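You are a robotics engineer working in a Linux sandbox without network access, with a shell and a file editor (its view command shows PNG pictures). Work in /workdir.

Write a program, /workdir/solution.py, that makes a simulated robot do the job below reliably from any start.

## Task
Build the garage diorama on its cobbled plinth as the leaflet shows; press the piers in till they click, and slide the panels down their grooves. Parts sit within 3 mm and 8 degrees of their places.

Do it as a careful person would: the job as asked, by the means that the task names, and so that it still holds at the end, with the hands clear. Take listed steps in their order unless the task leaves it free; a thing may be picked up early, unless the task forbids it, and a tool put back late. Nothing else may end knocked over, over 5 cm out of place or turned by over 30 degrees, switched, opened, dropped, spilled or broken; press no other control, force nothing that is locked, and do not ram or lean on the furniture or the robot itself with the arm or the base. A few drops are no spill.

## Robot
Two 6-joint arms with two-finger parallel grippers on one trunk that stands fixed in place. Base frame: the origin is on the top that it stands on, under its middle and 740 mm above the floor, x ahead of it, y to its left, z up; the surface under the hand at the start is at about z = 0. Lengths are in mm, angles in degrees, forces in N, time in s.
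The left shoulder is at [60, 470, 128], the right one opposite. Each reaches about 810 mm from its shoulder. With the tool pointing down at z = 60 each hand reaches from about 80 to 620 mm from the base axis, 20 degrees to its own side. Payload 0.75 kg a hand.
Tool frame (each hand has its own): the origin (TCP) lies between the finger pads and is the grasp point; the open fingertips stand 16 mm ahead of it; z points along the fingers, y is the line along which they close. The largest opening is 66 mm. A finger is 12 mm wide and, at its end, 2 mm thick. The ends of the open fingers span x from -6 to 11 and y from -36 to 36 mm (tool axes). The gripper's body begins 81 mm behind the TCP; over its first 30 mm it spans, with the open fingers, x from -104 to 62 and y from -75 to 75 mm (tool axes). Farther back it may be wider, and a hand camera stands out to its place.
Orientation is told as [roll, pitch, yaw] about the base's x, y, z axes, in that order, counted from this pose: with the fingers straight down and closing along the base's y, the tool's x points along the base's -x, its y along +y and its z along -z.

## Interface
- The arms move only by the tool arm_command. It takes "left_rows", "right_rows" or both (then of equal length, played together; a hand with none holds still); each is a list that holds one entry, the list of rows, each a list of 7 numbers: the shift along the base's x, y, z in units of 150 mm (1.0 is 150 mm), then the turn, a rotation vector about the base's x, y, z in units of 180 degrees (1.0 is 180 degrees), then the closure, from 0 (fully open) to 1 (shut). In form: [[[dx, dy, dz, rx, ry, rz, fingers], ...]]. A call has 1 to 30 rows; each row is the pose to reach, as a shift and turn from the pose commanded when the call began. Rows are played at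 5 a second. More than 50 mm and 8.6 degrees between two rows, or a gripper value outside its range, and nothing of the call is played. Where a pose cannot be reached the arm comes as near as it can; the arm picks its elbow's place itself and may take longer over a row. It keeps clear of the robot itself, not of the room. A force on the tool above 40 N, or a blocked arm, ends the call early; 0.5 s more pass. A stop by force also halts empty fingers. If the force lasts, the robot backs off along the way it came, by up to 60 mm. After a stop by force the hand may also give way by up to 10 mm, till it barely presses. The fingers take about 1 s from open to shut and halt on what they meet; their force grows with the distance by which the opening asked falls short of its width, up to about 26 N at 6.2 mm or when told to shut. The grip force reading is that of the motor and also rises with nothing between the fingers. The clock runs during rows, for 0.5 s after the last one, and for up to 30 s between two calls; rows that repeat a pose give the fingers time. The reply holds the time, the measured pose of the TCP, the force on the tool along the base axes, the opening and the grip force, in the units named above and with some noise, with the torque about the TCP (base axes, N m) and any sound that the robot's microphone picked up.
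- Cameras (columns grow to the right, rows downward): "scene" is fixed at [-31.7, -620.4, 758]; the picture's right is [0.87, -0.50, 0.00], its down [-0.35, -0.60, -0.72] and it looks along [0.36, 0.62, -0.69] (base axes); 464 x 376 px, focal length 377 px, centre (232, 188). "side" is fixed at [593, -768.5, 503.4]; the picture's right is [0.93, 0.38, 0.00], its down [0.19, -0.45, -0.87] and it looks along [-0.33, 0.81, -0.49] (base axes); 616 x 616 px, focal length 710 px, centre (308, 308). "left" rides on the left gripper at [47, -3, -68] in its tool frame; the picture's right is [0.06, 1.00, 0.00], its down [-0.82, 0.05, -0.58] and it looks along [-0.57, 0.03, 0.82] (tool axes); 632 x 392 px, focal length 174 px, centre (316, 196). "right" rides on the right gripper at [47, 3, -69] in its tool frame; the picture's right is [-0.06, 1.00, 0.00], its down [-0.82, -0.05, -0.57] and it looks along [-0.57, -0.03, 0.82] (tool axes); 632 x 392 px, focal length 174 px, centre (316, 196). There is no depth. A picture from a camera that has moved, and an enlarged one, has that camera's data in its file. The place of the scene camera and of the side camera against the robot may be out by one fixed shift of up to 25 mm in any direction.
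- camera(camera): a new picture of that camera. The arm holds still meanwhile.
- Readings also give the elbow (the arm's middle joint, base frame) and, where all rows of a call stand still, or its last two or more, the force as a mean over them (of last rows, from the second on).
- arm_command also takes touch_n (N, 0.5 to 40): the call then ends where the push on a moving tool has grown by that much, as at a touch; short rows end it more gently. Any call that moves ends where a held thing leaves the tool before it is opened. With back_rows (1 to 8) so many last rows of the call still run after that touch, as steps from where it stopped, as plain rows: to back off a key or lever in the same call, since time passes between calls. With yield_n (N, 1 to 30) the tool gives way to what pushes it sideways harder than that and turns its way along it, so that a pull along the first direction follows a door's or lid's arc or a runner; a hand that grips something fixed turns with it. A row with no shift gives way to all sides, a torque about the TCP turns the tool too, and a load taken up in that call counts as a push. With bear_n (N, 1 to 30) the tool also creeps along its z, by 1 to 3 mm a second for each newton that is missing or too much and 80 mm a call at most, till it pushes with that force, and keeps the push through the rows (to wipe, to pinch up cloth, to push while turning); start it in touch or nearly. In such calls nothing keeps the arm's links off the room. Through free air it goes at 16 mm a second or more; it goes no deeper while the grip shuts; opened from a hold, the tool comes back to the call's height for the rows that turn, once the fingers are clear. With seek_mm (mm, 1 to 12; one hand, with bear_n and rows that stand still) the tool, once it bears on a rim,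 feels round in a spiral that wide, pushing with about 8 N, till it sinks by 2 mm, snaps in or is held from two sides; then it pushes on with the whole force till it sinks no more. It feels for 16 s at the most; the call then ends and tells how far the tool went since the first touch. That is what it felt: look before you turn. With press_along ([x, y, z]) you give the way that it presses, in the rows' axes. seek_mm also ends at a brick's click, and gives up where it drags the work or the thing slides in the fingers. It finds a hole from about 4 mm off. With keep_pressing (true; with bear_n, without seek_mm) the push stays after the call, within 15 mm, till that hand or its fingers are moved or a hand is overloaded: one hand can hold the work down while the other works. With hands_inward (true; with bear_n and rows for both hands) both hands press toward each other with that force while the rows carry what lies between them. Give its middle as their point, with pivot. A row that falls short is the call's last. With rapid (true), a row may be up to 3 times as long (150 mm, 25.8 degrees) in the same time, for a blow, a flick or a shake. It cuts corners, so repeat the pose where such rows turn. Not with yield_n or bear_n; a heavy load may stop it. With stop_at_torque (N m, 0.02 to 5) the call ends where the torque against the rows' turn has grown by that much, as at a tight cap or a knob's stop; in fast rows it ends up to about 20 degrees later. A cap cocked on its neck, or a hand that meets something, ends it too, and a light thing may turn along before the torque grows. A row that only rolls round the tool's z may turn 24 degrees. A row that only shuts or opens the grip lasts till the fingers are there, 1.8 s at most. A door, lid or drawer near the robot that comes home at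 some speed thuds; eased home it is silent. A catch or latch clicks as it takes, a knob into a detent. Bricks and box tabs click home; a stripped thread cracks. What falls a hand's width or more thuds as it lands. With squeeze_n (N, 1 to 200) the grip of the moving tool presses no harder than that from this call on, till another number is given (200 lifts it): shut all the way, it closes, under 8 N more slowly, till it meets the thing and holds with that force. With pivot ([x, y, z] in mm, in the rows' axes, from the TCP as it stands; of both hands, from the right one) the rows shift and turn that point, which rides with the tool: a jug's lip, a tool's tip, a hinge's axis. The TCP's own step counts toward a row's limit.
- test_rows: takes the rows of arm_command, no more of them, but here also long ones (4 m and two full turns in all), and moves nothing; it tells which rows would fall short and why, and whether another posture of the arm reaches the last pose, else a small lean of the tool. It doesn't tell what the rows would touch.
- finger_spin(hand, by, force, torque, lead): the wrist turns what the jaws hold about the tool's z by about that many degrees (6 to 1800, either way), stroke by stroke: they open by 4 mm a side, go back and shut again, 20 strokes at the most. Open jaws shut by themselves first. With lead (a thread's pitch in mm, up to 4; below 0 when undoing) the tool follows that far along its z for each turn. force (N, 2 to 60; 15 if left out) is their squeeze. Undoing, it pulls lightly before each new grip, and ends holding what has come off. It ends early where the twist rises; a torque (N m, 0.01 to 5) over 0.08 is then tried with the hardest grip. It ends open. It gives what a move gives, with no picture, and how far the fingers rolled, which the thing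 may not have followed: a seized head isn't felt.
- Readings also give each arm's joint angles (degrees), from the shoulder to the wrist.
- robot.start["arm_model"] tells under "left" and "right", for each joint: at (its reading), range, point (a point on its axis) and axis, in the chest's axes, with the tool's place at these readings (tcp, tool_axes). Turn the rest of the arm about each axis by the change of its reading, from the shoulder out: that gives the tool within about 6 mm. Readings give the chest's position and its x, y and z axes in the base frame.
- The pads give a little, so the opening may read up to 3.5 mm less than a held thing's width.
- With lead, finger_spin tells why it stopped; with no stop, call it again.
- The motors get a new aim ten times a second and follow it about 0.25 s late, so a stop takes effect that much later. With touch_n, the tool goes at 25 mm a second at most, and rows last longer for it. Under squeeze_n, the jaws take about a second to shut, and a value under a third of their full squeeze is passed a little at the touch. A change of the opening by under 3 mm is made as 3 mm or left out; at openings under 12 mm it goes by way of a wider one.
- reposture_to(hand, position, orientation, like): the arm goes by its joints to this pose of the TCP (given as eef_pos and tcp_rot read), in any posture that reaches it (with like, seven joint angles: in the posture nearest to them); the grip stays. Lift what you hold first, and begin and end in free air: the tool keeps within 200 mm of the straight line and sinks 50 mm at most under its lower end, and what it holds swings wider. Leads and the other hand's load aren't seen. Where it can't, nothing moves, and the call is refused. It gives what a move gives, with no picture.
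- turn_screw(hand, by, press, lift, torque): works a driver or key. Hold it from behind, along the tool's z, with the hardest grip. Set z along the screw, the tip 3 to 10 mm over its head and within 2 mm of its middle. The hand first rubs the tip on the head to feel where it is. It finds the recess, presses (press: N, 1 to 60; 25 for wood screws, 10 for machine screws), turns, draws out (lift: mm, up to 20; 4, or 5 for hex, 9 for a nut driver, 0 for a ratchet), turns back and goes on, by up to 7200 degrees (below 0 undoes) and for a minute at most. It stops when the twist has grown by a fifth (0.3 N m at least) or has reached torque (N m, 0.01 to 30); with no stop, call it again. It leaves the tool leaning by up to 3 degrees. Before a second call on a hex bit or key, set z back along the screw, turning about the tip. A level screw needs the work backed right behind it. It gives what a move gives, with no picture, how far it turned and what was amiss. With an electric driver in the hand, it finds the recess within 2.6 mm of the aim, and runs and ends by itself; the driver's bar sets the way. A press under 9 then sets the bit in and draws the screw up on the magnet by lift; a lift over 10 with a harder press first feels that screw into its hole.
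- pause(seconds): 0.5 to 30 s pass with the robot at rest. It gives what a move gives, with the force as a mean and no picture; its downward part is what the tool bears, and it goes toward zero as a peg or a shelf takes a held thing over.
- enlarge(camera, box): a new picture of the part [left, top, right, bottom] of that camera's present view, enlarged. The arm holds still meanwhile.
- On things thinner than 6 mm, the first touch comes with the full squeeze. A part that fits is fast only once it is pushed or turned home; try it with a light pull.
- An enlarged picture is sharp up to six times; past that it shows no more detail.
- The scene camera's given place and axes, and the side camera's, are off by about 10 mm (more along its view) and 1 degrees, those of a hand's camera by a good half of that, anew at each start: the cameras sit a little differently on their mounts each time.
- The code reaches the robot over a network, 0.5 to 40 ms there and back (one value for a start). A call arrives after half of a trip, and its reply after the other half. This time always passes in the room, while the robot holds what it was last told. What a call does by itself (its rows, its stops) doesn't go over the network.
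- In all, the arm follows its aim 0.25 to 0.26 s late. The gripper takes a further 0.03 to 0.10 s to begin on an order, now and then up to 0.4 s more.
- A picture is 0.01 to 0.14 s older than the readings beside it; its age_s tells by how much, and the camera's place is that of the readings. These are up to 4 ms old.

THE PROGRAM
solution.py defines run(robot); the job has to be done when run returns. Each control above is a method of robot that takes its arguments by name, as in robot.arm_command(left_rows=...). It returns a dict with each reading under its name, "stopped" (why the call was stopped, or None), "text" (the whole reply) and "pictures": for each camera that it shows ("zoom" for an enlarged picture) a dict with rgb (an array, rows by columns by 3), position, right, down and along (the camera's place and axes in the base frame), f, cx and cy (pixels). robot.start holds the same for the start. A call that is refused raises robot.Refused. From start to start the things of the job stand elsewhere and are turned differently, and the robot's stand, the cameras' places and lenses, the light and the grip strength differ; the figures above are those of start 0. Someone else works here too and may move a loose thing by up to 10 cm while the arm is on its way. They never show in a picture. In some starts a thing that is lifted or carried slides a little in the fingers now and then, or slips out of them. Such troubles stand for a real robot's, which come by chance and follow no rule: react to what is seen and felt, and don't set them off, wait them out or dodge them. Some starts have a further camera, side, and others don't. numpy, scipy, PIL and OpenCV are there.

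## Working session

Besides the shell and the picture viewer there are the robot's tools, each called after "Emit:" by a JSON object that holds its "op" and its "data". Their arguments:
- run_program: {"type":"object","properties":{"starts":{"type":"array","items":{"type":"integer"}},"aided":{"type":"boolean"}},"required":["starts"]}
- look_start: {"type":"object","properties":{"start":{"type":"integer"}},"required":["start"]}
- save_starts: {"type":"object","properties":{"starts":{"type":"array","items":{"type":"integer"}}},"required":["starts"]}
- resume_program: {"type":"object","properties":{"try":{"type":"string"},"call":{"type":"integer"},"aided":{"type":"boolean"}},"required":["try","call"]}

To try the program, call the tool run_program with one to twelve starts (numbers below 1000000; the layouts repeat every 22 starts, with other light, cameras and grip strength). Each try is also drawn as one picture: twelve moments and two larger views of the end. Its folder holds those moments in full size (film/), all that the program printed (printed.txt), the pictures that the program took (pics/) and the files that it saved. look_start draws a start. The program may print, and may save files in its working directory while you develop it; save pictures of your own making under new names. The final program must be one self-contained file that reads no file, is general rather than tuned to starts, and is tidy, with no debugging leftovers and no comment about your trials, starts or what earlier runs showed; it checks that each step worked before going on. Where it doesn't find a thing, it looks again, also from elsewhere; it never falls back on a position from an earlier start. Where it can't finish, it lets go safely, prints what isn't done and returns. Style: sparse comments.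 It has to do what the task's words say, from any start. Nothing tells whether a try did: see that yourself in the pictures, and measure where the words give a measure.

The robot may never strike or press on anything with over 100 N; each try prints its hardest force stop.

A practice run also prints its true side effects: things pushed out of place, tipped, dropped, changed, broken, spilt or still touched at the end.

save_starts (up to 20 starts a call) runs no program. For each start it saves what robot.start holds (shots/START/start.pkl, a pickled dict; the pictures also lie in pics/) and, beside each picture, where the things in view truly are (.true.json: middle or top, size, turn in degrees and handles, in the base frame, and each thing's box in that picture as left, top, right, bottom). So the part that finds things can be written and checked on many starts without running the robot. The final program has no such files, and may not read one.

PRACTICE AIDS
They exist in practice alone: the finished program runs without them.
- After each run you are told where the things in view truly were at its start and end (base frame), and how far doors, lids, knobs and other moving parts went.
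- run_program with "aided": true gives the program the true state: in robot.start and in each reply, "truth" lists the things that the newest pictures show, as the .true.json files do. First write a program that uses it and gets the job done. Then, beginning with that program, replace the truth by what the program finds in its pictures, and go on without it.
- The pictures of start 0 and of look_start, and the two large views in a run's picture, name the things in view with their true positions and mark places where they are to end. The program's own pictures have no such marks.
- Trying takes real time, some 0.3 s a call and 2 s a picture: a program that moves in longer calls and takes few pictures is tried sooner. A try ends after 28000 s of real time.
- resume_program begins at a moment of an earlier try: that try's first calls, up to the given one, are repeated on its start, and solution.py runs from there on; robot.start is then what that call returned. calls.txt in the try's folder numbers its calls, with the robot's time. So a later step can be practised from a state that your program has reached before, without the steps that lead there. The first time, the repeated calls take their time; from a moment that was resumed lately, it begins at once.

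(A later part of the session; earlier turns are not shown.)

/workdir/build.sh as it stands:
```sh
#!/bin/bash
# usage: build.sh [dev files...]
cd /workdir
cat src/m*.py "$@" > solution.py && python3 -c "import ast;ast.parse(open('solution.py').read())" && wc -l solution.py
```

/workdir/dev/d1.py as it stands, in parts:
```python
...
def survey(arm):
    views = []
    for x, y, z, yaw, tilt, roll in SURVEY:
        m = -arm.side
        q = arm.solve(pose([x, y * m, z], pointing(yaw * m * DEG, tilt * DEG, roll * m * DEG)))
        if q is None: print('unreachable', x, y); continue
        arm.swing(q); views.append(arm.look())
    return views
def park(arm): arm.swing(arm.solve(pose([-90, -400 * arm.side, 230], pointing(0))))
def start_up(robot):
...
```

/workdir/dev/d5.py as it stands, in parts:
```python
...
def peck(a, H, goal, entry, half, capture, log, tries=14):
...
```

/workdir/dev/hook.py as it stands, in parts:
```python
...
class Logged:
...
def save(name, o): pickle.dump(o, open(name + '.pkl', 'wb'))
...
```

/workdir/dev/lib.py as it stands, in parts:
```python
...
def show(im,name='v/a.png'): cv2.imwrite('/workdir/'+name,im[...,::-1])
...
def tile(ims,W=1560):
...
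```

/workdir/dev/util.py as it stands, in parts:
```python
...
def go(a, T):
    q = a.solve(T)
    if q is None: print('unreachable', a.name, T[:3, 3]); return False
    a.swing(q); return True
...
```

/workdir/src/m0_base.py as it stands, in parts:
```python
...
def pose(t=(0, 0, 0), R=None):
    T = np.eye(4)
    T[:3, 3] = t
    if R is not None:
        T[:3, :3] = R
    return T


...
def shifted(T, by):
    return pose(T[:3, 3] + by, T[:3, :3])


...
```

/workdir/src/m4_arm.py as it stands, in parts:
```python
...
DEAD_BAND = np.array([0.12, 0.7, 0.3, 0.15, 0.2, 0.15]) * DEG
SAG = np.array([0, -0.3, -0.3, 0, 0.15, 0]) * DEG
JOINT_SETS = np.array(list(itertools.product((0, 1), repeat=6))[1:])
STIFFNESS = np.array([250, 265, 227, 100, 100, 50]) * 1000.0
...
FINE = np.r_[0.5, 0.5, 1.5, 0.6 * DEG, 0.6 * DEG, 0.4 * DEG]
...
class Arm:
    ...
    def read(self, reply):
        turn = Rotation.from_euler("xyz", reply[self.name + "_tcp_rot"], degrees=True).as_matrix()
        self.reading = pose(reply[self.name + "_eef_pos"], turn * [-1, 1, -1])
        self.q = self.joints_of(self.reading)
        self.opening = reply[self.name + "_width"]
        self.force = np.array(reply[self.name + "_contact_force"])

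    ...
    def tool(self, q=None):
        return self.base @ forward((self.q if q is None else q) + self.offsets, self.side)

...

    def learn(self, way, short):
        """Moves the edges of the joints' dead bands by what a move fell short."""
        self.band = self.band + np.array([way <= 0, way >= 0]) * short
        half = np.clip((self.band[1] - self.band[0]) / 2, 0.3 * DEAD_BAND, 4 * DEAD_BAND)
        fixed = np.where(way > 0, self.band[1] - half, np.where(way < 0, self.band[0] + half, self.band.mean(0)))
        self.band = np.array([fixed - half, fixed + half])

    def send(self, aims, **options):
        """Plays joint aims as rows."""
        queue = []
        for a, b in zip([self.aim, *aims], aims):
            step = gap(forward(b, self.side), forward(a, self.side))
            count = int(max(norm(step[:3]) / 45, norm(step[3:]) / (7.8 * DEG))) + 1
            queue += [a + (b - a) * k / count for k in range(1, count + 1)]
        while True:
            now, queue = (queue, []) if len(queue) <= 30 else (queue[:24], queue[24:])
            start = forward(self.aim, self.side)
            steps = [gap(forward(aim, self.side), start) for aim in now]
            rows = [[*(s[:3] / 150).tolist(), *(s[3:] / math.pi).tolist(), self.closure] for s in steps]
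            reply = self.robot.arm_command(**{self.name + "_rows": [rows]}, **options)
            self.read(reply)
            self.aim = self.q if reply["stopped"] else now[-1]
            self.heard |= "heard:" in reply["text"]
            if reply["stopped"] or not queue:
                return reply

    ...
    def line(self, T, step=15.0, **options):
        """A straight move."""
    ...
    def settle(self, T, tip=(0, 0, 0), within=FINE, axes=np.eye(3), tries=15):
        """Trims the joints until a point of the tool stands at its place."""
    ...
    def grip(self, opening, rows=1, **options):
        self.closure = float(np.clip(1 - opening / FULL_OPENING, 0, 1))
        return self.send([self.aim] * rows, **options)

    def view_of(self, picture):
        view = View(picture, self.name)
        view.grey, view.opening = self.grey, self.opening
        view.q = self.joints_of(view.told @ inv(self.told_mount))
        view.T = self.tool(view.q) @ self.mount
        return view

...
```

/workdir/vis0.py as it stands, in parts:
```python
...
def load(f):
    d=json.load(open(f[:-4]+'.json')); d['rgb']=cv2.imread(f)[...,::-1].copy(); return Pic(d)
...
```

```bash
cd /workdir && for r in 008_start9 009_start9; do echo == $r; tail -22 runs/$r/solution.py | cut -c1-200; head -c 2500 runs/$r/printed.txt; done
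```

```text
== 008_start9
    b=Bot(robot); h='left'; s=-1
    np.set_printoptions(suppress=True,linewidth=160,precision=2)
    b.move('right',[330,-400,260],rpy(0,0,0))
    b.move(h,[380,100,130],rpy(0,0,0))
    def qm(): return np.degrees(ik(*b.pose(h),s,np.radians(np.delete(b.r[h+'_joint angles'],2))))
    q0=np.degrees(ik(*b.cmd[h],s,np.radians(qm())))
    def go(q,**k): b.move(h,*fk(np.radians(q),s),**k); return qm()
    print('hold',np.array([go(q0,hold=0)-q0 for i in range(8)]))
    for j in range(6):
        e=np.eye(6)[j]; go(q0-e*2,hold=0); go(q0,hold=0)
        print('joint',j,'fine up',np.array([(go(q0+e*d,hold=0)-q0)[j] for d in np.arange(1,25)*.02]))
        out=[]
        for k in range(10):
            go(q0-e*(2.5+.1*k),hold=0); out.append((go(q0,hold=0)-q0)[j])
        print('   repeat from below',np.array(out)); out=[]
        for k in range(6):
            go(q0+e*(2.5+.1*k),hold=0); out.append((go(q0,hold=0)-q0)[j])
        print('   repeat from above',np.array(out)); out=[]
        for k in range(6):
            go(q0+e*(2.5+.1*k),hold=0); out.append((go(q0,hold=2,step=1.5)-q0)[j])
        print('   repeat from above, slow',np.array(out))
    b.dump()
hold [[ 0.08 -0.75  1.55  0.09 -0.6   0.07]
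 [ 0.08 -0.75  1.55  0.09 -0.6   0.07]
 [ 0.08 -0.75  1.55  0.09 -0.6   0.07]
 [ 0.08 -0.75  1.55  0.09 -0.6   0.07]
 [ 0.08 -0.75  1.55  0.09 -0.6   0.07]
 [ 0.08 -0.75  1.55  0.09 -0.6   0.07]
 [ 0.07 -0.73  1.53  0.09 -0.59  0.06]
 [ 0.07 -0.73  1.53  0.09 -0.59  0.06]]
joint 0 fine up [0.32 0.32 0.32 0.29 0.27 0.27 0.27 0.27 0.27 0.27 0.27 0.27 0.27 0.27 0.27 0.27 0.26 0.26 0.26 0.26 0.26 0.26 0.26 0.26]
   repeat from below [-0.1  -0.16  0.09 -0.03  0.04 -0.01  0.18  0.06 -0.23  0.18]
   repeat from above [-0.2  -0.09  0.15 -0.29 -0.03  0.01]
   repeat from above, slow [ 0.22  0.05  0.18  0.03  0.05 -0.03]
joint 1 fine up [-0.6  -0.6  -0.6  -0.62 -0.62 -0.62 -0.63 -0.63 -0.53 -0.53 -0.53 -0.53 -0.42 -0.42 -0.27 -0.26 -0.25 -0.26 -0.26 -0.26 -0.26 -0.26  0.    0.01]
   repeat from below [-0.35 -0.87 -0.46 -0.62 -0.86 -0.74 -0.8  -0.23 -0.27 -0.4 ]
   repeat from above [1.28 1.23 0.97 0.99 1.08 0.99]
   repeat from above, slow [1.05 1.16 0.82 1.42 1.33 1.05]
joint 2 fine up [0.3  0.32 0.32 0.42 0.42 0.42 0.43 0.76 0.71 0.71 0.71 0.71 0.91 1.16 1.18 1.41 1.41 1.41 1.41 1.63 1.64 1.65 1.65 1.65]
   repeat from below [0.24 0.52 0.35 0.06 0.67 0.47 0.89 1.21 0.78 0.14]
   repeat from above [0.75 1.25 1.39 2.   1.82 1.63]
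   repeat from above, slow [1.17 1.31 1.03 0.86 1.39 1.16]
joint 3 fine up [-0.65 -0.65 -0.65 -0.65 -0.65 -0.65 -0.65 -0.64 -0.43 -0.43 -0.43 -0.43 -0.43 -0.43 -0.28 -0.28 -0.28 -0.28 -0.28 -0.28 -0.28 -0.28 -0.28 -0.28]
   repeat from below [-0.76 -0.69 -0.68 -0.7  -0.76 -0.78 -0.55 -0.69 -0.62 -0.55]
   repeat from above [-0.21 -0.07  0.02  0.02 -0.19 -0.13]
   repeat from above, slow [-0.07 -0.   -0.   -0.21 -0.07 -0.07]
joint 4 fine up [-0.92 -0.92 -0.92 -0.92 -0.91 -0.91 -0.19 -0.2  -0.2  -0.2  -0.2  -0.2  -0.22 -0.23 -0.03 -0.03 -0.03 -0.03 -0.03 -0.08 -0.08 -0.08 -0.01 -0.01]
   repeat from below [-0.72 -0.86 -0.82 -0.98 -0.64 -0.55 -0.59 -0.95 -0.65 -1.09]
   repeat from above [ 0.11 -0.16 -0.35 -0.03  0.22 -0.2 ]
   repeat from above, slow [-0.11 -0.47 -0.45 -0.1  -0.11 -0.16]
joint 5 fine up [-0.16 -0.16 -0.16 -0.07 -0.07 -0.07 -0.07 -0.07 -0.07 -0.07 -0.07 -0.07 -0.07 -0.07 -0.07 -0.07 -0.09 -0.09  0.01  0.01  0.16  0.16  0.16  0.16]
   repeat from below [-0.08 -0.16 -0.37 -0.41 -0.42 -0.16 -0.08 -0.09 -0.43 -0.38]
   repeat from above [0.23 0.56 0.12 0.33 0.22 0.25]
   repeat from above, slow [0.14 0.46 0.4  0.38 0.04 0.37]
== 009_start9
    return q
def run(robot):
    b=Bot(robot); h='left'; s=-1
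    np.set_printoptions(suppress=True,linewidth=200,precision=1)
    b.move('right',[330,-400,260],rpy(0,0,0))
    b.move(h,[380,100,130],rpy(0,0,0))
    def seq(name,fn,n,**k):
        o=[]
        for i in range(n):
            r=b.call('arm_command',left_rows=[fn(i)],**k); o.append(np.r_[np.array(r['left_eef_pos'])-[380,100,130],r['left_contact_force'],r['time']])
        print(name); print(np.array(o).T[[0,1,2,3,5]], (o[-1][-1]-o[0][-1])/(n-1))
    row=lambda x=0,y=0,z=0,g=0:[x/150,y/150,z/150,0,0,0,g]
    seq('tiny 0.001',lambda i:[row(z=.001*(-1)**i)],20)
    seq('tiny 0.05',lambda i:[row(z=.05*(-1)**i)],20)
    seq('zero',lambda i:[row()],8)
    seq('0.3',lambda i:[row(z=.3*(-1)**i)],20)
    seq('0.3 and back',lambda i:[row(z=.3),row()],20)
    seq('0.3 + hold',lambda i:[row(z=.3*(-1)**i)]*4,20)
    seq('many',lambda i:[row(z=.3*(-1)**k) for k in range(19)]+[row()],12)
    seq('touch',lambda i:[row(z=.3*(-1)**i)],20,touch_n=15)
    seq('grip',lambda i:[row(g=.5*(i%2))],8)
    b.dump()
tiny 0.001
[[-3.6 -3.6 -3.6 -3.6 -3.6 -3.6 -3.5 -3.5 -3.5 -3.5 -3.5 -3.5 -3.5 -3.5 -3.5 -3.5 -3.5 -3.5 -3.5 -3.5]
 [ 2.7  2.7  2.7  2.7  2.7  2.7  2.7  2.7  2.7  2.7  2.7  2.7  2.7  2.7  2.7  2.7  2.7  2.7  2.7  2.7]
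 [-1.7 -1.7 -1.7 -1.7 -1.7 -1.7 -1.7 -1.7 -1.7 -1.7 -1.7 -1.7 -1.7 -1.7 -1.7 -1.7 -1.7 -1.7 -1.7 -1.7]
 [-7.6 -8.3 -7.3 -8.5 -7.1 -7.4 -7.9 -7.4 -6.2 -8.  -8.1 -7.  -7.  -8.6 -8.  -7.6 -7.1 -7.9 -7.7 -6.3]
 [-2.  -1.1 -0.6 -0.7 -0.9 -0.7 -0.8 -2.1 -1.3 -0.7 -1.  -1.  -1.1 -1.1 -0.9 -1.  -1.8 -1.4 -1.3 -1.2]] 0.7052631578947369
tiny 0.05
[[-3.5 -3.5 -3.5 -3.5 -3.5 -3.5 -3.5 -2.3 -2.3 -2.2 -2.2 -2.2 -2.2 -2.2 -2.2 -1.8 -1.8 -1.8 -1.8 -1.8]
 [ 2.7  2.7  2.6  2.6  2.6  2.6  2.6  1.3  1.3  1.3  1.3  1.3  1.3  1.3  1.3  1.6  1.6  1.6  1.6  1.6]
 [-1.7 -1.7 -1.6 -1.6 -1.6 -1.6 -1.6 -0.7 -0.7 -0.3 -0.3 -0.3 -0.3 -0.3 -0.3 -0.3 -0.3 -0.3 -0.3 -0.3]
 [-7.4 -7.4 -7.5 -7.4 -6.9 -8.3 -7.9 -7.5 -5.8 -7.2 -2.1 -7.6 -7.3 -6.9 -5.2 -6.4 -5.3 -5.5 -6.6 -7.6]
 [-0.4 -1.2 -2.2 -1.6 -1.1 -1.4 -2.  -2.5 -1.2 -2.6  0.7 -2.2 -1.9 -2.6 -0.6 -1.6 -1.4 -0.6  0.2 -1.9]] 0.7000000000000001
zero
[[-1.8 -1.8 -1.8 -1.8 -1.8 -1.8 -1.8 -1.8]
 [ 1.6  1.6  1.6  1.6  1.6  1.6  1.6  1.6]
 [-0.3 -0.3 -0.3 -0.3 -0.3 -0.3 -0.3 -0.3]
 [-7.5 -7.6 -7.1 -6.8 -7.6 -6.7 -7.8 -7.7]
 [-2.3 -2.5 -1.6 -1.8 -2.1 -1.6 -2.2 -2. ]] 0.7142857142857143
0.3
[[-1.8 -1.1 -1.1 -0.7 -0.6 -0.6 -0.6 -0.6 -0.6 -0.6 -0.6 -0.6 -0.6 -0.6 -0.6 -0.5 -0.5 -0.5 -0.5 -0.5]
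 [ 1.6  1.1  1.1  1.4  1.5  1.5  1.5  1.6  1.6  1.6  1.6  1.6  1.6  1.6  1.6  1.5  1.4  1.4  1.4  1.5]
 [-0.3 -0.4 -0.4 -0.4 -0.4 -0.4 -0.4 -0.4 -0.4 -0.4 -0.4 -0.4 -0.4 -0.4 -0.4 -0.2 -0.2 -0.2 -0.2 -0.2]
 [-7.1 -8.3 -3.  -3.8 -9.1 -8.4 -7.4 -5.  -4.4 -2.8 -3.3 -3.  -3.8 -1.6 -1.3 -0.8 -1.3 -1.7 -2.3 -0.2]
 [-2.5 -3.4 -0.6 -0.7 -2.  -1.6 -2.8 -1.2 -1.9  0.2 -1.3 -2.  -0.6  0.6  1.   1.1  0.   0.1  1.7  2.9]] 0.6999999999999998
0.3 and back
[[-0.5 -0.5 -0.5 -0.5 -0.5 -0.5 -0.5 -0.5 -0.5 -0.5 -0.5 -0.5 -0.5 -0.5 -0.5 -0.6 -0.6 -0.7 -0.7 -0.7]
 [ 1.4  1.4  1.4  1.5  1.4  1.4  1.4  1.4  1.4  1.4  1.4  1.4  1.4  1.4  1.4  1.5  1.5  1.6  1.6  1.6]
 [-0.2 -0.2 -0.2 -0.2 -0.2 -0.2 -0.2 -0.2 -0.2 -0.2 -0.2 -0.2 -0.2 -0.2 -0.2  0.2  0.2  0.2  0.1  0.1]
 [-1.  -1.3 -1.8 -0.8 -1.9 -7.8 -6.4 -5.2 -7.3 -1.4 -2.  -2.8 -1.9 -1.6 -3.  -8.1 -8.3 -7.4 -1.7  0.4]
 [ 0.9  1.   0.6  2.5  0.5 -1.7 -2.6 -0.7 -1.5  0.  -0.1  0.6 -0.3  0.2 -0.2 -3.6 -3.2 -3.2 -0.6  1.5]] 0.8999999999999997
0.3 + hold
[[-0.7 -0.7 -0.7 -0.7 -0.7 -0.7 -0.7 -0.7 -0.7 -0.7 -0.7 -0.7 -0.7 -0.7
```

```bash
cd /workdir && python3 - <<'E'
s=open('src/m4_arm.py').read()
a=s.index('    def learn(self'); b=s.index('    def send(self')
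s=s[:a]+'''    def learn(self, way, short):
        """Shifts and widens the joints' dead bands by what a move fell short."""
        middle = self.band.mean(0) + (1 - WIDENING) * short
        half = (self.band[1] - self.band[0]) / 2 + WIDENING * way * short
        half = np.clip(half, 0.6 * DEAD_BAND, 3 * DEAD_BAND)
        self.band = np.array([middle - half, middle + half])

'''+s[b:]
s=s.replace("JOINT_SETS =","WIDENING = np.array([0.25, 0.45, 0.25, 0.25, 0.25, 0.25])\nJOINT_SETS =",1)
open('src/m4_arm.py','w').write(s)
E
cat > dev/d6.py <<'E'
def run(robot):
    robot = Logged(robot); arms, views = start_up(robot); a = arms[0]; out = []
    jobs = [('pier%d' % i, P(-112, y + 1, 75, -90, 10), 34) for i, y in enumerate((140, 84, 28, -28))]
    jobs += [('long', P(120, 355, 74, -90, 15), 24), ('door', P(45, 355, 72, -90), 24), ('s1', P(45, 228, 74, -90, 15), 24), ('s2', P(120, 228, 72, -90), 24), ('y1', P(-40, 355, 42, -90), 24), ('y2', P(-40, 235, 42, -90), 24)]
    def snap(name):
        v = a.view_of(a.robot.enlarge(camera='left', box=[211, 180, 421, 392])['pictures']['zoom']); cv2.imwrite(name + '.png', v.rgb[..., ::-1]); return a.opening
    for name, T, op in jobs:
        w = []
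        try:
            a.closure = 1 - op / 66; go(a, shifted(T, 90 * Z)); a.line(shifted(T, 25 * Z)); a.line(T, step=10); a.settle(T, within=FINE * 1.6, tries=6)
            a.grip(0, squeeze_n=200); w.append(snap(name + '_0')); G = a.tool()
            a.line(shifted(T, 15 * Z), step=5); a.line(shifted(T, 110 * Z)); w.append(snap(name + '_1'))
            go(a, P(50, 90, 185, -90, 15)); a.line(P(50, 90, 150, -90, 15)); a.settle(P(50, 90, 150, -90, 15), tries=3); w.append(snap(name + '_2'))
            go(a, shifted(T, 110 * Z)); a.line(shifted(G, 12 * Z)); a.settle(shifted(G, 10 * Z), tries=5); w.append(snap(name + '_3')); a.line(shifted(G, 1 * Z), step=4)
        except Trouble as t:
            w.append(str(t) + ': ' + str(robot.last['stopped']))
        try: a.grip(op); a.line(shifted(a.tool(), 90 * Z))
        except Trouble as t: w.append('after ' + str(robot.last['stopped']))
        out.append((name, w))
    park(a); save('log', robot.log); open('steps.txt', 'w').write('\n'.join(map(str, out)))
    print([o for o in out if any(isinstance(x, str) or x < 1.5 for x in o[1])])
E
sed -i "s/^        print(a.name, len(r), 'of'.*/        open('cal.txt', 'a').write(str((a.name, len(r), r[:, :3].std(0), r[:, 3:].std(0) \/ DEG, a.offsets \/ DEG, gap(a.mount, a.told_mount) * [1, 1, 1, 57, 57, 57], a.base[:3, 3] + [355, 15, 0] - a.shoulder, rotvec(a.base[:3, :3]) \/ DEG)) + '\\\\n')/" dev/d1.py; grep -n "cal.txt" dev/d1.py | cut -c1-100
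./build.sh dev/hook.py dev/d1.py dev/util.py dev/d6.py
python3 - <<'E'
import json,glob,collections
P=collections.defaultdict(collections.Counter)
for s in range(22):
    seen={}
    for f in glob.glob('/workdir/shots/%d/pics/*.true.json'%s)+glob.glob('/workdir/shots/%d/*.true.json'%s):
        J=json.load(open(f)); 
        for t in (J if isinstance(J,list) else J.get('things',[])):
            seen[(t['name'],tuple(round(x) for x in t.get('middle',t.get('top'))))]=1
    for n,p in seen: P[n][p]+=1
for n in P:
    if len(P[n])<8: print(n,dict(P[n]))
E
```

```text
26:        open('cal.txt', 'a').write(str((a.name, len(r), r[:, :3].std(0), r[:, 3:].std(0) / DEG, a
637 solution.pyTraceback (most recent call last):
  File "<stdin>", line 8, in <module>
TypeError: 'NoneType' object is not iterable
```

Emit:
{"op": "run_program", "data": {"starts": [0,1,3,4,5,6,7,8]}}

```text
start 0: the program ran to its end; ended at 398 s after 312 calls; force stops 0; side effects: none; picture: runs/018_start0/film.png
truly, at the start (base frame, mm): long window panel middle [475.0, 370.0, 39.0], turned -90.0 degrees; garage door panel middle [400.0, 370.0, 39.0], turned -90.0 degrees; short window panel middle [475.0, 243.0, 39.0], turned -90.0 degrees; short window panel middle [400.0, 243.0, 39.0], turned -90.0 degrees; low yard panel middle [315.0, 370.0, 23.0], turned -90.0 degrees; low yard panel middle [315.0, 250.0, 23.0], turned -90.0 degrees; slate roof middle [465.0, -302.0, 28.0], turned -81.0 degrees; brick chimney middle [340.0, -386.0, 22.0], turned -35.0 degrees; petrol dispenser middle [325.0, -275.0, 36.0], turned -90.0 degrees; street lantern post middle [325.0, -345.0, 58.0], turned -90.0 degrees; blue oil drum middle [208.0, -311.0, 18.0], turned -35.0 degrees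; blue oil drum middle [234.0, -395.0, 18.0], turned -147.0 degrees; tall brick pier middle [243.0, 155.0, 43.0], turned -90.0 degrees; tall brick pier middle [243.0, 99.0, 43.0], turned -90.0 degrees; tall brick pier middle [243.0, 43.0, 43.0], turned -90.0 degrees; tall brick pier middle [243.0, -13.0, 43.0], turned -90.0 degrees
truly, at the end (base frame, mm): long window panel middle [472.0, 370.0, 39.0], turned -90.0 degrees; garage door panel middle [403.0, 369.0, 39.0], turned -90.0 degrees; short window panel middle [475.0, 243.0, 39.0], turned -90.0 degrees; short window panel middle [399.0, 243.0, 39.0], turned -90.0 degrees; low yard panel middle [315.0, 370.0, 23.0], turned -90.0 degrees; low yard panel middle [315.0, 250.0, 23.0], turned -90.0 degrees; slate roof middle [465.0, -302.0, 28.0], turned -81.0 degrees; brick chimney middle [340.0, -386.0, 22.0], turned -35.0 degrees; petrol dispenser middle [325.0, -275.0, 36.0], turned -90.0 degrees; street lantern post middle [325.0, -345.0, 58.0], turned -90.0 degrees; blue oil drum middle [208.0, -311.0, 18.0], turned -35.0 degrees; blue oil drum middle [234.0, -395.0, 18.0], turned -147.0 degrees; tall brick pier middle [243.0, 155.0, 43.0], turned -90.0 degrees; tall brick pier middle [243.0, 103.0, 44.0], turned -90.0 degrees; tall brick pier middle [243.0, 64.0, 39.0], turned -90.0 degrees; tall brick pier middle [243.0, -13.0, 43.0], turned -90.0 degrees
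[]

start 1: the program ran to its end; ended at 376 s after 295 calls; force stops 0; side effects: none; picture: runs/018_start1/film.png
truly, at the start (base frame, mm): long window panel middle [475.0, 370.0, 39.0], turned -90.0 degrees; garage door panel middle [400.0, 370.0, 39.0], turned -90.0 degrees; short window panel middle [475.0, 243.0, 39.0], turned -90.0 degrees; short window panel middle [400.0, 243.0, 39.0], turned -90.0 degrees; low yard panel middle [315.0, 370.0, 23.0], turned -90.0 degrees; low yard panel middle [315.0, 250.0, 23.0], turned -90.0 degrees; slate roof middle [430.0, -348.0, 28.0], turned -107.0 degrees; brick chimney middle [382.0, -214.0, 22.0], turned -49.0 degrees; petrol dispenser middle [325.0, -275.0, 36.0], turned -90.0 degrees; street lantern post middle [325.0, -345.0, 58.0], turned -90.0 degrees; blue oil drum middle [135.0, -29.0, 13.0], turned -103.0 degrees; blue oil drum middle [140.0, -100.0, 13.0], turned -92.0 degrees; tall brick pier middle [243.0, 155.0, 43.0], turned -90.0 degrees; tall brick pier middle [243.0, 99.0, 43.0], turned -90.0 degrees; tall brick pier middle [243.0, 43.0, 43.0], turned -90.0 degrees; tall brick pier middle [243.0, -13.0, 43.0], turned -90.0 degrees
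truly, at the end (base frame, mm): long window panel middle [478.0, 370.0, 39.0], turned -90.0 degrees; garage door panel middle [403.0, 371.0, 44.0], turned -91.0 degrees; short window panel middle [478.0, 243.0, 39.0], turned -90.0 degrees; short window panel middle [403.0, 243.0, 39.0], turned -90.0 degrees; low yard panel middle [316.0, 370.0, 23.0], turned -90.0 degrees; low yard panel middle [315.0, 250.0, 23.0], turned -90.0 degrees; slate roof middle [430.0, -348.0, 28.0], turned -107.0 degrees; brick chimney middle [382.0, -214.0, 22.0], turned -49.0 degrees; petrol dispenser middle [325.0, -275.0, 36.0], turned -90.0 degrees; street lantern post middle [325.0, -345.0, 58.0], turned -90.0 degrees; blue oil drum middle [135.0, -29.0, 13.0], turned -103.0 degrees; blue oil drum middle [140.0, -100.0, 13.0], turned -92.0 degrees; tall brick pier middle [243.0, 155.0, 43.0], turned -91.0 degrees; tall brick pier middle [243.0, 99.0, 43.0], turned -90.0 degrees; tall brick pier middle [243.0, 43.0, 43.0], turned -90.0 degrees; tall brick pier middle [243.0, -13.0, 43.0], turned -90.0 degrees
[]

start 3: the program ran to its end; ended at 385 s after 302 calls; force stops 0; side effects: none; picture: runs/018_start3/film.png
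truly, at the start (base frame, mm): long window panel middle [475.0, 370.0, 39.0], turned -90.0 degrees; garage door panel middle [400.0, 370.0, 39.0], turned -90.0 degrees; short window panel middle [475.0, 243.0, 39.0], turned -90.0 degrees; short window panel middle [400.0, 243.0, 39.0], turned -90.0 degrees; low yard panel middle [315.0, 370.0, 23.0], turned -90.0 degrees; low yard panel middle [315.0, 250.0, 23.0], turned -90.0 degrees; slate roof middle [448.0, -381.0, 28.0], turned 31.0 degrees; brick chimney middle [321.0, -433.0, 7.0], turned 105.0 degrees; petrol dispenser middle [325.0, -275.0, 36.0], turned -90.0 degrees; street lantern post middle [325.0, -345.0, 58.0], turned -90.0 degrees; blue oil drum middle [211.0, -108.0, 18.0], turned 155.0 degrees; blue oil drum middle [228.0, -273.0, 18.0], turned -132.0 degrees; tall brick pier middle [243.0, 155.0, 43.0], turned -90.0 degrees; tall brick pier middle [243.0, 99.0, 43.0], turned -90.0 degrees; tall brick pier middle [243.0, 43.0, 43.0], turned -90.0 degrees; tall brick pier middle [243.0, -13.0, 43.0], turned -90.0 degrees
truly, at the end (base frame, mm): long window panel middle [472.0, 369.0, 39.0], turned -90.0 degrees; garage door panel middle [400.0, 370.0, 39.0], turned -90.0 degrees; short window panel middle [474.0, 243.0, 39.0], turned -90.0 degrees; short window panel middle [397.0, 243.0, 39.0], turned -90.0 degrees; low yard panel middle [315.0, 370.0, 23.0], turned -90.0 degrees; low yard panel middle [314.0, 250.0, 23.0], turned -90.0 degrees; slate roof middle [448.0, -381.0, 28.0], turned 31.0 degrees; brick chimney middle [321.0, -433.0, 7.0], turned 105.0 degrees; petrol dispenser middle [325.0, -275.0, 36.0], turned -90.0 degrees; street lantern post middle [325.0, -345.0, 58.0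], turned -90.0 degrees; blue oil drum middle [211.0, -108.0, 18.0], turned 155.0 degrees; blue oil drum middle [228.0, -273.0, 18.0], turned -132.0 degrees; tall brick pier middle [243.0, 155.0, 43.0], turned -90.0 degrees; tall brick pier middle [243.0, 99.0, 43.0], turned -90.0 degrees; tall brick pier middle [243.0, 43.0, 43.0], turned -89.0 degrees; tall brick pier middle [243.0, -13.0, 43.0], turned -90.0 degrees
[]

start 4: the program ran to its end; ended at 399 s after 303 calls; force stops 0; side effects: none; picture: runs/018_start4/film.png
truly, at the start (base frame, mm): long window panel middle [475.0, 370.0, 39.0], turned -90.0 degrees; garage door panel middle [400.0, 370.0, 39.0], turned -90.0 degrees; short window panel middle [475.0, 243.0, 39.0], turned -90.0 degrees; short window panel middle [400.0, 243.0, 39.0], turned -90.0 degrees; low yard panel middle [315.0, 370.0, 23.0], turned -90.0 degrees; low yard panel middle [315.0, 250.0, 23.0], turned -90.0 degrees; slate roof middle [462.0, -366.0, 28.0], turned -126.0 degrees; brick chimney middle [359.0, -241.0, 22.0], turned 121.0 degrees; petrol dispenser middle [325.0, -275.0, 36.0], turned -90.0 degrees; street lantern post middle [325.0, -345.0, 58.0], turned -90.0 degrees; blue oil drum middle [178.0, -206.0, 13.0], turned -4.0 degrees; blue oil drum middle [202.0, -303.0, 18.0], turned 99.0 degrees; tall brick pier middle [243.0, 155.0, 43.0], turned -90.0 degrees; tall brick pier middle [243.0, 99.0, 43.0], turned -90.0 degrees; tall brick pier middle [243.0, 43.0, 43.0], turned -90.0 degrees; tall brick pier middle [243.0, -13.0, 43.0], turned -90.0 degrees
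truly, at the end (base frame, mm): long window panel middle [472.0, 370.0, 39.0], turned -90.0 degrees; garage door panel middle [400.0, 370.0, 39.0], turned -90.0 degrees; short window panel middle [478.0, 243.0, 39.0], turned -90.0 degrees; short window panel middle [403.0, 243.0, 39.0], turned -90.0 degrees; low yard panel middle [315.0, 370.0, 23.0], turned -90.0 degrees; low yard panel middle [315.0, 249.0, 23.0], turned -90.0 degrees; slate roof middle [462.0, -366.0, 28.0], turned -126.0 degrees; brick chimney middle [359.0, -241.0, 22.0], turned 121.0 degrees; petrol dispenser middle [325.0, -275.0, 36.0], turned -90.0 degrees; street lantern post middle [325.0, -345.0, 58.0], turned -90.0 degrees; blue oil drum middle [178.0, -206.0, 13.0], turned -4.0 degrees; blue oil drum middle [202.0, -303.0, 18.0], turned 99.0 degrees; tall brick pier middle [243.0, 155.0, 43.0], turned -90.0 degrees; tall brick pier middle [243.0, 99.0, 43.0], turned -90.0 degrees; tall brick pier middle [243.0, 43.0, 43.0], turned -90.0 degrees; tall brick pier middle [243.0, -13.0, 43.0], turned -90.0 degrees
[]

start 5: the program ran to its end; ended at 386 s after 295 calls; force stops 0; side effects: none; picture: runs/018_start5/film.png
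truly, at the start (base frame, mm): long window panel middle [475.0, 370.0, 39.0], turned -90.0 degrees; garage door panel middle [400.0, 370.0, 39.0], turned -90.0 degrees; short window panel middle [475.0, 243.0, 39.0], turned -90.0 degrees; short window panel middle [400.0, 243.0, 39.0], turned -90.0 degrees; low yard panel middle [315.0, 370.0, 23.0], turned -90.0 degrees; low yard panel middle [315.0, 250.0, 23.0], turned -90.0 degrees; slate roof middle [423.0, -233.0, 28.0], turned 171.0 degrees; brick chimney middle [450.0, -387.0, 22.0], turned 169.0 degrees; petrol dispenser middle [325.0, -275.0, 36.0], turned -90.0 degrees; street lantern post middle [325.0, -345.0, 58.0], turned -90.0 degrees; blue oil drum middle [294.0, -195.0, 18.0], turned 124.0 degrees; blue oil drum middle [147.0, -181.0, 13.0], turned 47.0 degrees; tall brick pier middle [243.0, 155.0, 43.0], turned -90.0 degrees; tall brick pier middle [243.0, 99.0, 43.0], turned -90.0 degrees; tall brick pier middle [243.0, 43.0, 43.0], turned -90.0 degrees; tall brick pier middle [243.0, -13.0, 43.0], turned -90.0 degrees
truly, at the end (base frame, mm): long window panel middle [472.0, 370.0, 39.0], turned -90.0 degrees; garage door panel middle [400.0, 370.0, 39.0], turned -90.0 degrees; short window panel middle [474.0, 243.0, 39.0], turned -90.0 degrees; short window panel middle [397.0, 243.0, 39.0], turned -90.0 degrees; low yard panel middle [315.0, 370.0, 23.0], turned -90.0 degrees; low yard panel middle [315.0, 250.0, 23.0], turned -90.0 degrees; slate roof middle [423.0, -233.0, 28.0], turned 171.0 degrees; brick chimney middle [450.0, -387.0, 22.0], turned 169.0 degrees; petrol dispenser middle [325.0, -275.0, 36.0], turned -90.0 degrees; street lantern post middle [325.0, -345.0,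 58.0], turned -90.0 degrees; blue oil drum middle [294.0, -195.0, 18.0], turned 124.0 degrees; blue oil drum middle [147.0, -181.0, 13.0], turned 47.0 degrees; tall brick pier middle [243.0, 186.0, 20.0], turned 90.0 degrees; tall brick pier middle [243.0, 99.0, 43.0], turned -90.0 degrees; tall brick pier middle [243.0, 48.0, 44.0], turned -90.0 degrees; tall brick pier middle [243.0, 9.0, 38.0], turned -90.0 degrees
[]

start 6: the program ran to its end; ended at 394 s after 302 calls; force stops 0; side effects: none; picture: runs/018_start6/film.png
truly, at the start (base frame, mm): long window panel middle [475.0, 370.0, 39.0], turned -90.0 degrees; garage door panel middle [400.0, 370.0, 39.0], turned -90.0 degrees; short window panel middle [475.0, 243.0, 39.0], turned -90.0 degrees; short window panel middle [400.0, 243.0, 39.0], turned -90.0 degrees; low yard panel middle [315.0, 370.0, 23.0], turned -90.0 degrees; low yard panel middle [315.0, 250.0, 23.0], turned -90.0 degrees; slate roof middle [488.0, -307.0, 28.0], turned 131.0 degrees; brick chimney middle [325.0, -210.0, 22.0], turned -90.0 degrees; petrol dispenser middle [325.0, -275.0, 36.0], turned -90.0 degrees; street lantern post middle [325.0, -345.0, 58.0], turned -90.0 degrees; blue oil drum middle [56.0, -106.0, 13.0], turned 35.0 degrees; blue oil drum middle [212.0, -258.0, 18.0], turned 125.0 degrees; tall brick pier middle [243.0, 155.0, 43.0], turned -90.0 degrees; tall brick pier middle [243.0, 99.0, 43.0], turned -90.0 degrees; tall brick pier middle [243.0, 43.0, 43.0], turned -90.0 degrees; tall brick pier middle [243.0, -13.0, 43.0], turned -90.0 degrees
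truly, at the end (base frame, mm): long window panel middle [472.0, 370.0, 39.0], turned -90.0 degrees; garage door panel middle [403.0, 370.0, 39.0], turned -90.0 degrees; short window panel middle [478.0, 243.0, 39.0], turned -90.0 degrees; short window panel middle [397.0, 243.0, 39.0], turned -90.0 degrees; low yard panel middle [293.0, 369.0, 12.0], turned -90.0 degrees; low yard panel middle [315.0, 250.0, 23.0], turned -90.0 degrees; slate roof middle [488.0, -307.0, 28.0], turned 131.0 degrees; brick chimney middle [325.0, -210.0, 22.0], turned -90.0 degrees; petrol dispenser middle [325.0, -275.0, 36.0], turned -90.0 degrees; street lantern post middle [325.0, -345.0, 58.0], turned -90.0 degrees; blue oil drum middle [56.0, -106.0, 13.0], turned 35.0 degrees; blue oil drum middle [212.0, -258.0, 18.0], turned 125.0 degrees; tall brick pier middle [243.0, 155.0, 43.0], turned -90.0 degrees; tall brick pier middle [243.0, 99.0, 43.0], turned -90.0 degrees; tall brick pier middle [243.0, 43.0, 43.0], turned -90.0 degrees; tall brick pier middle [243.0, -13.0, 43.0], turned -90.0 degrees
[]

start 7: the program ran to its end; ended at 394 s after 306 calls; force stops 0; side effects: none; picture: runs/018_start7/film.png
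truly, at the start (base frame, mm): long window panel middle [475.0, 370.0, 39.0], turned -90.0 degrees; garage door panel middle [400.0, 370.0, 39.0], turned -90.0 degrees; short window panel middle [475.0, 243.0, 39.0], turned -90.0 degrees; short window panel middle [400.0, 243.0, 39.0], turned -90.0 degrees; low yard panel middle [315.0, 370.0, 23.0], turned -90.0 degrees; low yard panel middle [315.0, 250.0, 23.0], turned -90.0 degrees; slate roof middle [430.0, -368.0, 28.0], turned 22.0 degrees; brick chimney middle [368.0, -217.0, 22.0], turned 12.0 degrees; petrol dispenser middle [325.0, -275.0, 36.0], turned -90.0 degrees; street lantern post middle [325.0, -345.0, 58.0], turned -90.0 degrees; blue oil drum middle [166.0, -89.0, 8.0], turned 83.0 degrees; blue oil drum middle [283.0, -103.0, 18.0], turned 148.0 degrees; tall brick pier middle [243.0, 155.0, 43.0], turned -90.0 degrees; tall brick pier middle [243.0, 99.0, 43.0], turned -90.0 degrees; tall brick pier middle [243.0, 43.0, 43.0], turned -90.0 degrees; tall brick pier middle [243.0, -13.0, 43.0], turned -90.0 degrees
truly, at the end (base frame, mm): long window panel middle [475.0, 370.0, 39.0], turned -90.0 degrees; garage door panel middle [400.0, 370.0, 39.0], turned -90.0 degrees; short window panel middle [478.0, 243.0, 39.0], turned -90.0 degrees; short window panel middle [363.0, 243.0, 12.0], turned -90.0 degrees; low yard panel middle [315.0, 370.0, 23.0], turned -90.0 degrees; low yard panel middle [314.0, 250.0, 23.0], turned -90.0 degrees; slate roof middle [430.0, -368.0, 28.0], turned 22.0 degrees; brick chimney middle [368.0, -217.0, 22.0], turned 12.0 degrees; petrol dispenser middle [325.0, -275.0, 36.0], turned -90.0 degrees; street lantern post middle [325.0, -345.0, 58.0],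 turned -90.0 degrees; blue oil drum middle [166.0, -89.0, 8.0], turned 83.0 degrees; blue oil drum middle [283.0, -103.0, 18.0], turned 148.0 degrees; tall brick pier middle [243.0, 155.0, 43.0], turned -91.0 degrees; tall brick pier middle [243.0, 99.0, 43.0], turned -90.0 degrees; tall brick pier middle [243.0, 48.0, 44.0], turned -90.0 degrees; tall brick pier middle [240.0, 9.0, 39.0], turned -95.0 degrees
[]

start 8: the program ran to its end; ended at 387 s after 305 calls; force stops 0; side effects: none; picture: runs/018_start8/film.png
truly, at the start (base frame, mm): long window panel middle [475.0, 370.0, 39.0], turned -90.0 degrees; garage door panel middle [400.0, 370.0, 39.0], turned -90.0 degrees; short window panel middle [475.0, 243.0, 39.0], turned -90.0 degrees; short window panel middle [400.0, 243.0, 39.0], turned -90.0 degrees; low yard panel middle [315.0, 370.0, 23.0], turned -90.0 degrees; low yard panel middle [315.0, 250.0, 23.0], turned -90.0 degrees; slate roof middle [535.0, -314.0, 27.0], turned -34.0 degrees; brick chimney middle [320.0, -238.0, 22.0], turned 100.0 degrees; petrol dispenser middle [325.0, -275.0, 36.0], turned -90.0 degrees; street lantern post middle [325.0, -345.0, 58.0], turned -90.0 degrees; blue oil drum middle [109.0, -299.0, 13.0], turned -108.0 degrees; blue oil drum middle [209.0, -280.0, 18.0], turned -108.0 degrees; tall brick pier middle [243.0, 155.0, 43.0], turned -90.0 degrees; tall brick pier middle [243.0, 99.0, 43.0], turned -90.0 degrees; tall brick pier middle [243.0, 43.0, 43.0], turned -90.0 degrees; tall brick pier middle [243.0, -13.0, 43.0], turned -90.0 degrees
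truly, at the end (base frame, mm): long window panel middle [475.0, 370.0, 39.0], turned -90.0 degrees; garage door panel middle [400.0, 370.0, 39.0], turned -90.0 degrees; short window panel middle [475.0, 243.0, 39.0], turned -90.0 degrees; short window panel middle [400.0, 243.0, 39.0], turned -90.0 degrees; low yard panel middle [315.0, 370.0, 23.0], turned -90.0 degrees; low yard panel middle [315.0, 250.0, 23.0], turned -90.0 degrees; slate roof middle [535.0, -314.0, 27.0], turned -34.0 degrees; brick chimney middle [320.0, -238.0, 22.0], turned 100.0 degrees; petrol dispenser middle [325.0, -275.0, 36.0], turned -90.0 degrees; street lantern post middle [325.0, -345.0, 58.0], turned -90.0 degrees; blue oil drum middle [109.0, -299.0, 13.0], turned -108.0 degrees; blue oil drum middle [209.0, -280.0, 18.0], turned -108.0 degrees; tall brick pier middle [243.0, 159.0, 44.0], turned -90.0 degrees; tall brick pier middle [243.0, 120.0, 39.0], turned -90.0 degrees; tall brick pier middle [243.0, 43.0, 43.0], turned -90.0 degrees; tall brick pier middle [243.0, -13.0, 43.0], turned -91.0 degrees
[]
```

```bash
cd /workdir && cat runs/018_start5/steps.txt; echo; cat > dev/t_a.py <<'E'
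exec(open('/workdir/dev/lib.py').read())
rows=[]
for s,names in ((5,['pier0','pier3']),(0,['pier2','long']),(6,['y1','door']),(7,['s1','pier3'])):
    ims=[]
    for n in names:
        for k in range(4):
            im=cv2.imread('runs/018_start%d/%s_%d.png'%(s,n,k))[...,::-1]; im=cv2.resize(im,None,fx=195/im.shape[1],fy=195/im.shape[1],interpolation=cv2.INTER_AREA); cv2.putText(im,'%d %s %d'%(s,n,k),(2,10),0,.4,(255,255,0)); ims.append(im)
    rows.append(np.hstack(ims))
show(np.vstack(rows)); print(cv2.imread('runs/018_start5/pier0_0.png').shape)
E
python3 dev/t_a.py
```

```text
('pier0', [15.2, 15.2, 15.2, 15.2])
('pier1', [15.2, 15.2, 15.2, 15.2])
('pier2', [15.2, 15.2, 15.2, 15.2])
('pier3', [15.2, 15.2, 15.2, 15.2])
('long', [2.9, 2.9, 2.9, 2.9])
('door', [2.9, 2.9, 2.9, 2.9])
('s1', [2.9, 2.9, 2.9, 2.9])
('s2', [2.9, 2.9, 2.9, 2.9])
('y1', [2.9, 2.9, 2.9, 2.9])
('y2', [2.9, 2.9, 2.9, 2.9])
(392, 632, 3)
```

View /workdir/v/a.png

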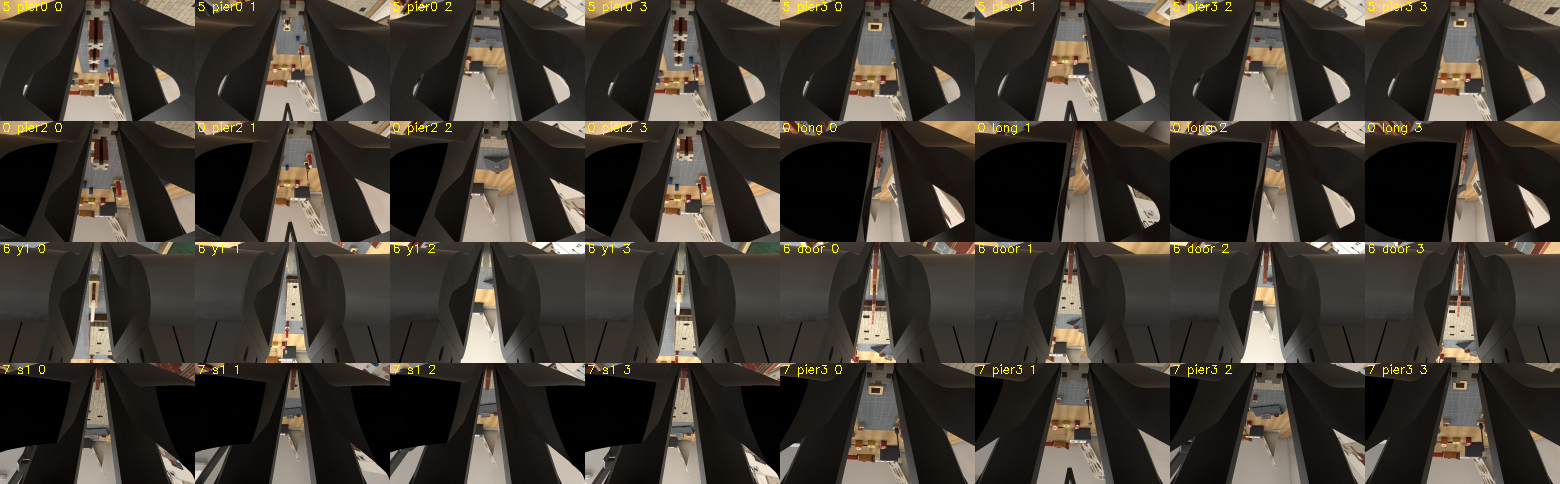

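```bash
cd /workdir && cat > dev/t_a.py <<'E'
exec(open('/workdir/dev/lib.py').read())
rows=[]
for s in (0,1,3,4,5,6,7,8):
    ims=[]
    for n in ['pier0','pier1','pier2','pier3']:
        for k in range(4):
            im=cv2.imread('runs/018_start%d/%s_%d.png'%(s,n,k))[:110,268:364,::-1].copy(); im=np.clip(im*1.5,0,255).astype(np.uint8); cv2.putText(im,'%d %s %d'%(s,n[-1],k),(2,105),0,.35,(255,255,0)); ims.append(im)
    rows.append(np.hstack(ims))
show(np.vstack(rows))
E
python3 dev/t_a.py
```

```text
(no output)
```

View /workdir/v/a.png

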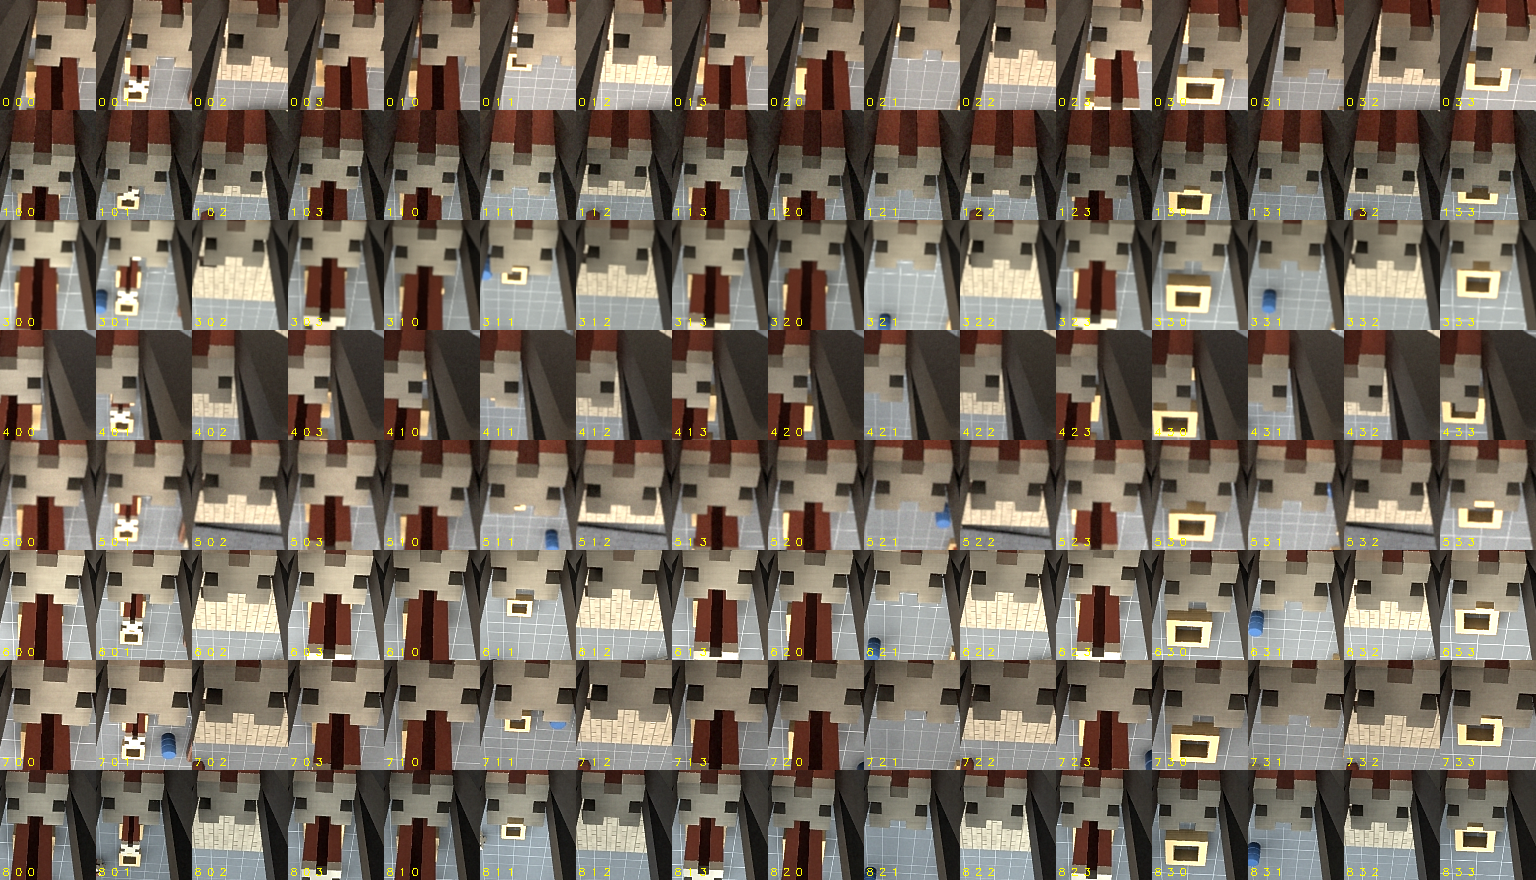

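```bash
cd /workdir
cat > dev/t_a.py <<'E'
exec(open('/workdir/dev/lib.py').read())
ims=[]
for f in ['012_start2/'+n for n in ('pier','door','window','yard','pump','lantern')]+['013_start2/'+n for n in ('chimney','drum','roof')]:
    try: im=cv2.imread('runs/%s_own.png'%f)[...,::-1]
    except: print(f); continue
    h,w=im.shape[:2]; print(f,im.shape)
    im=im[:int(h*.62) if h>800 else h, w//2-int(w*.09):w//2+int(w*.09)] if 'roof' not in f else im[:int(h*.7),w//4:-w//4]
    ims.append(cv2.resize(im,None,fx=460/im.shape[0],fy=460/im.shape[0],interpolation=cv2.INTER_AREA))
show(tile(ims,1400))
E
python3 dev/t_a.py; ls runs/013_start2 | grep png | tr '\n' ' '
```

```text
012_start2/pier (1176, 1896, 3)
012_start2/door (1176, 1896, 3)
012_start2/window (1176, 1896, 3)
012_start2/yard (1176, 1896, 3)
012_start2/pump (1176, 1896, 3)
012_start2/lantern (1176, 1896, 3)
013_start2/chimney (1176, 1896, 3)
013_start2/drum (1176, 1896, 3)
013_start2/roof (1176, 1896, 3)
chimney_0.png chimney_1.png chimney_2.png chimney_own.png drum_0.png drum_1.png drum_2.png drum_own.png film.png hand_0.png hand_1.png hand_2.png hand_3.png hand_4.png lantern_0.png lantern_1.png lantern_2.png lantern_own.png pump_0.png pump_1.png pump_2.png pump_own.png roof_0.png roof_1.png roof_2.png roof_own.png 
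```

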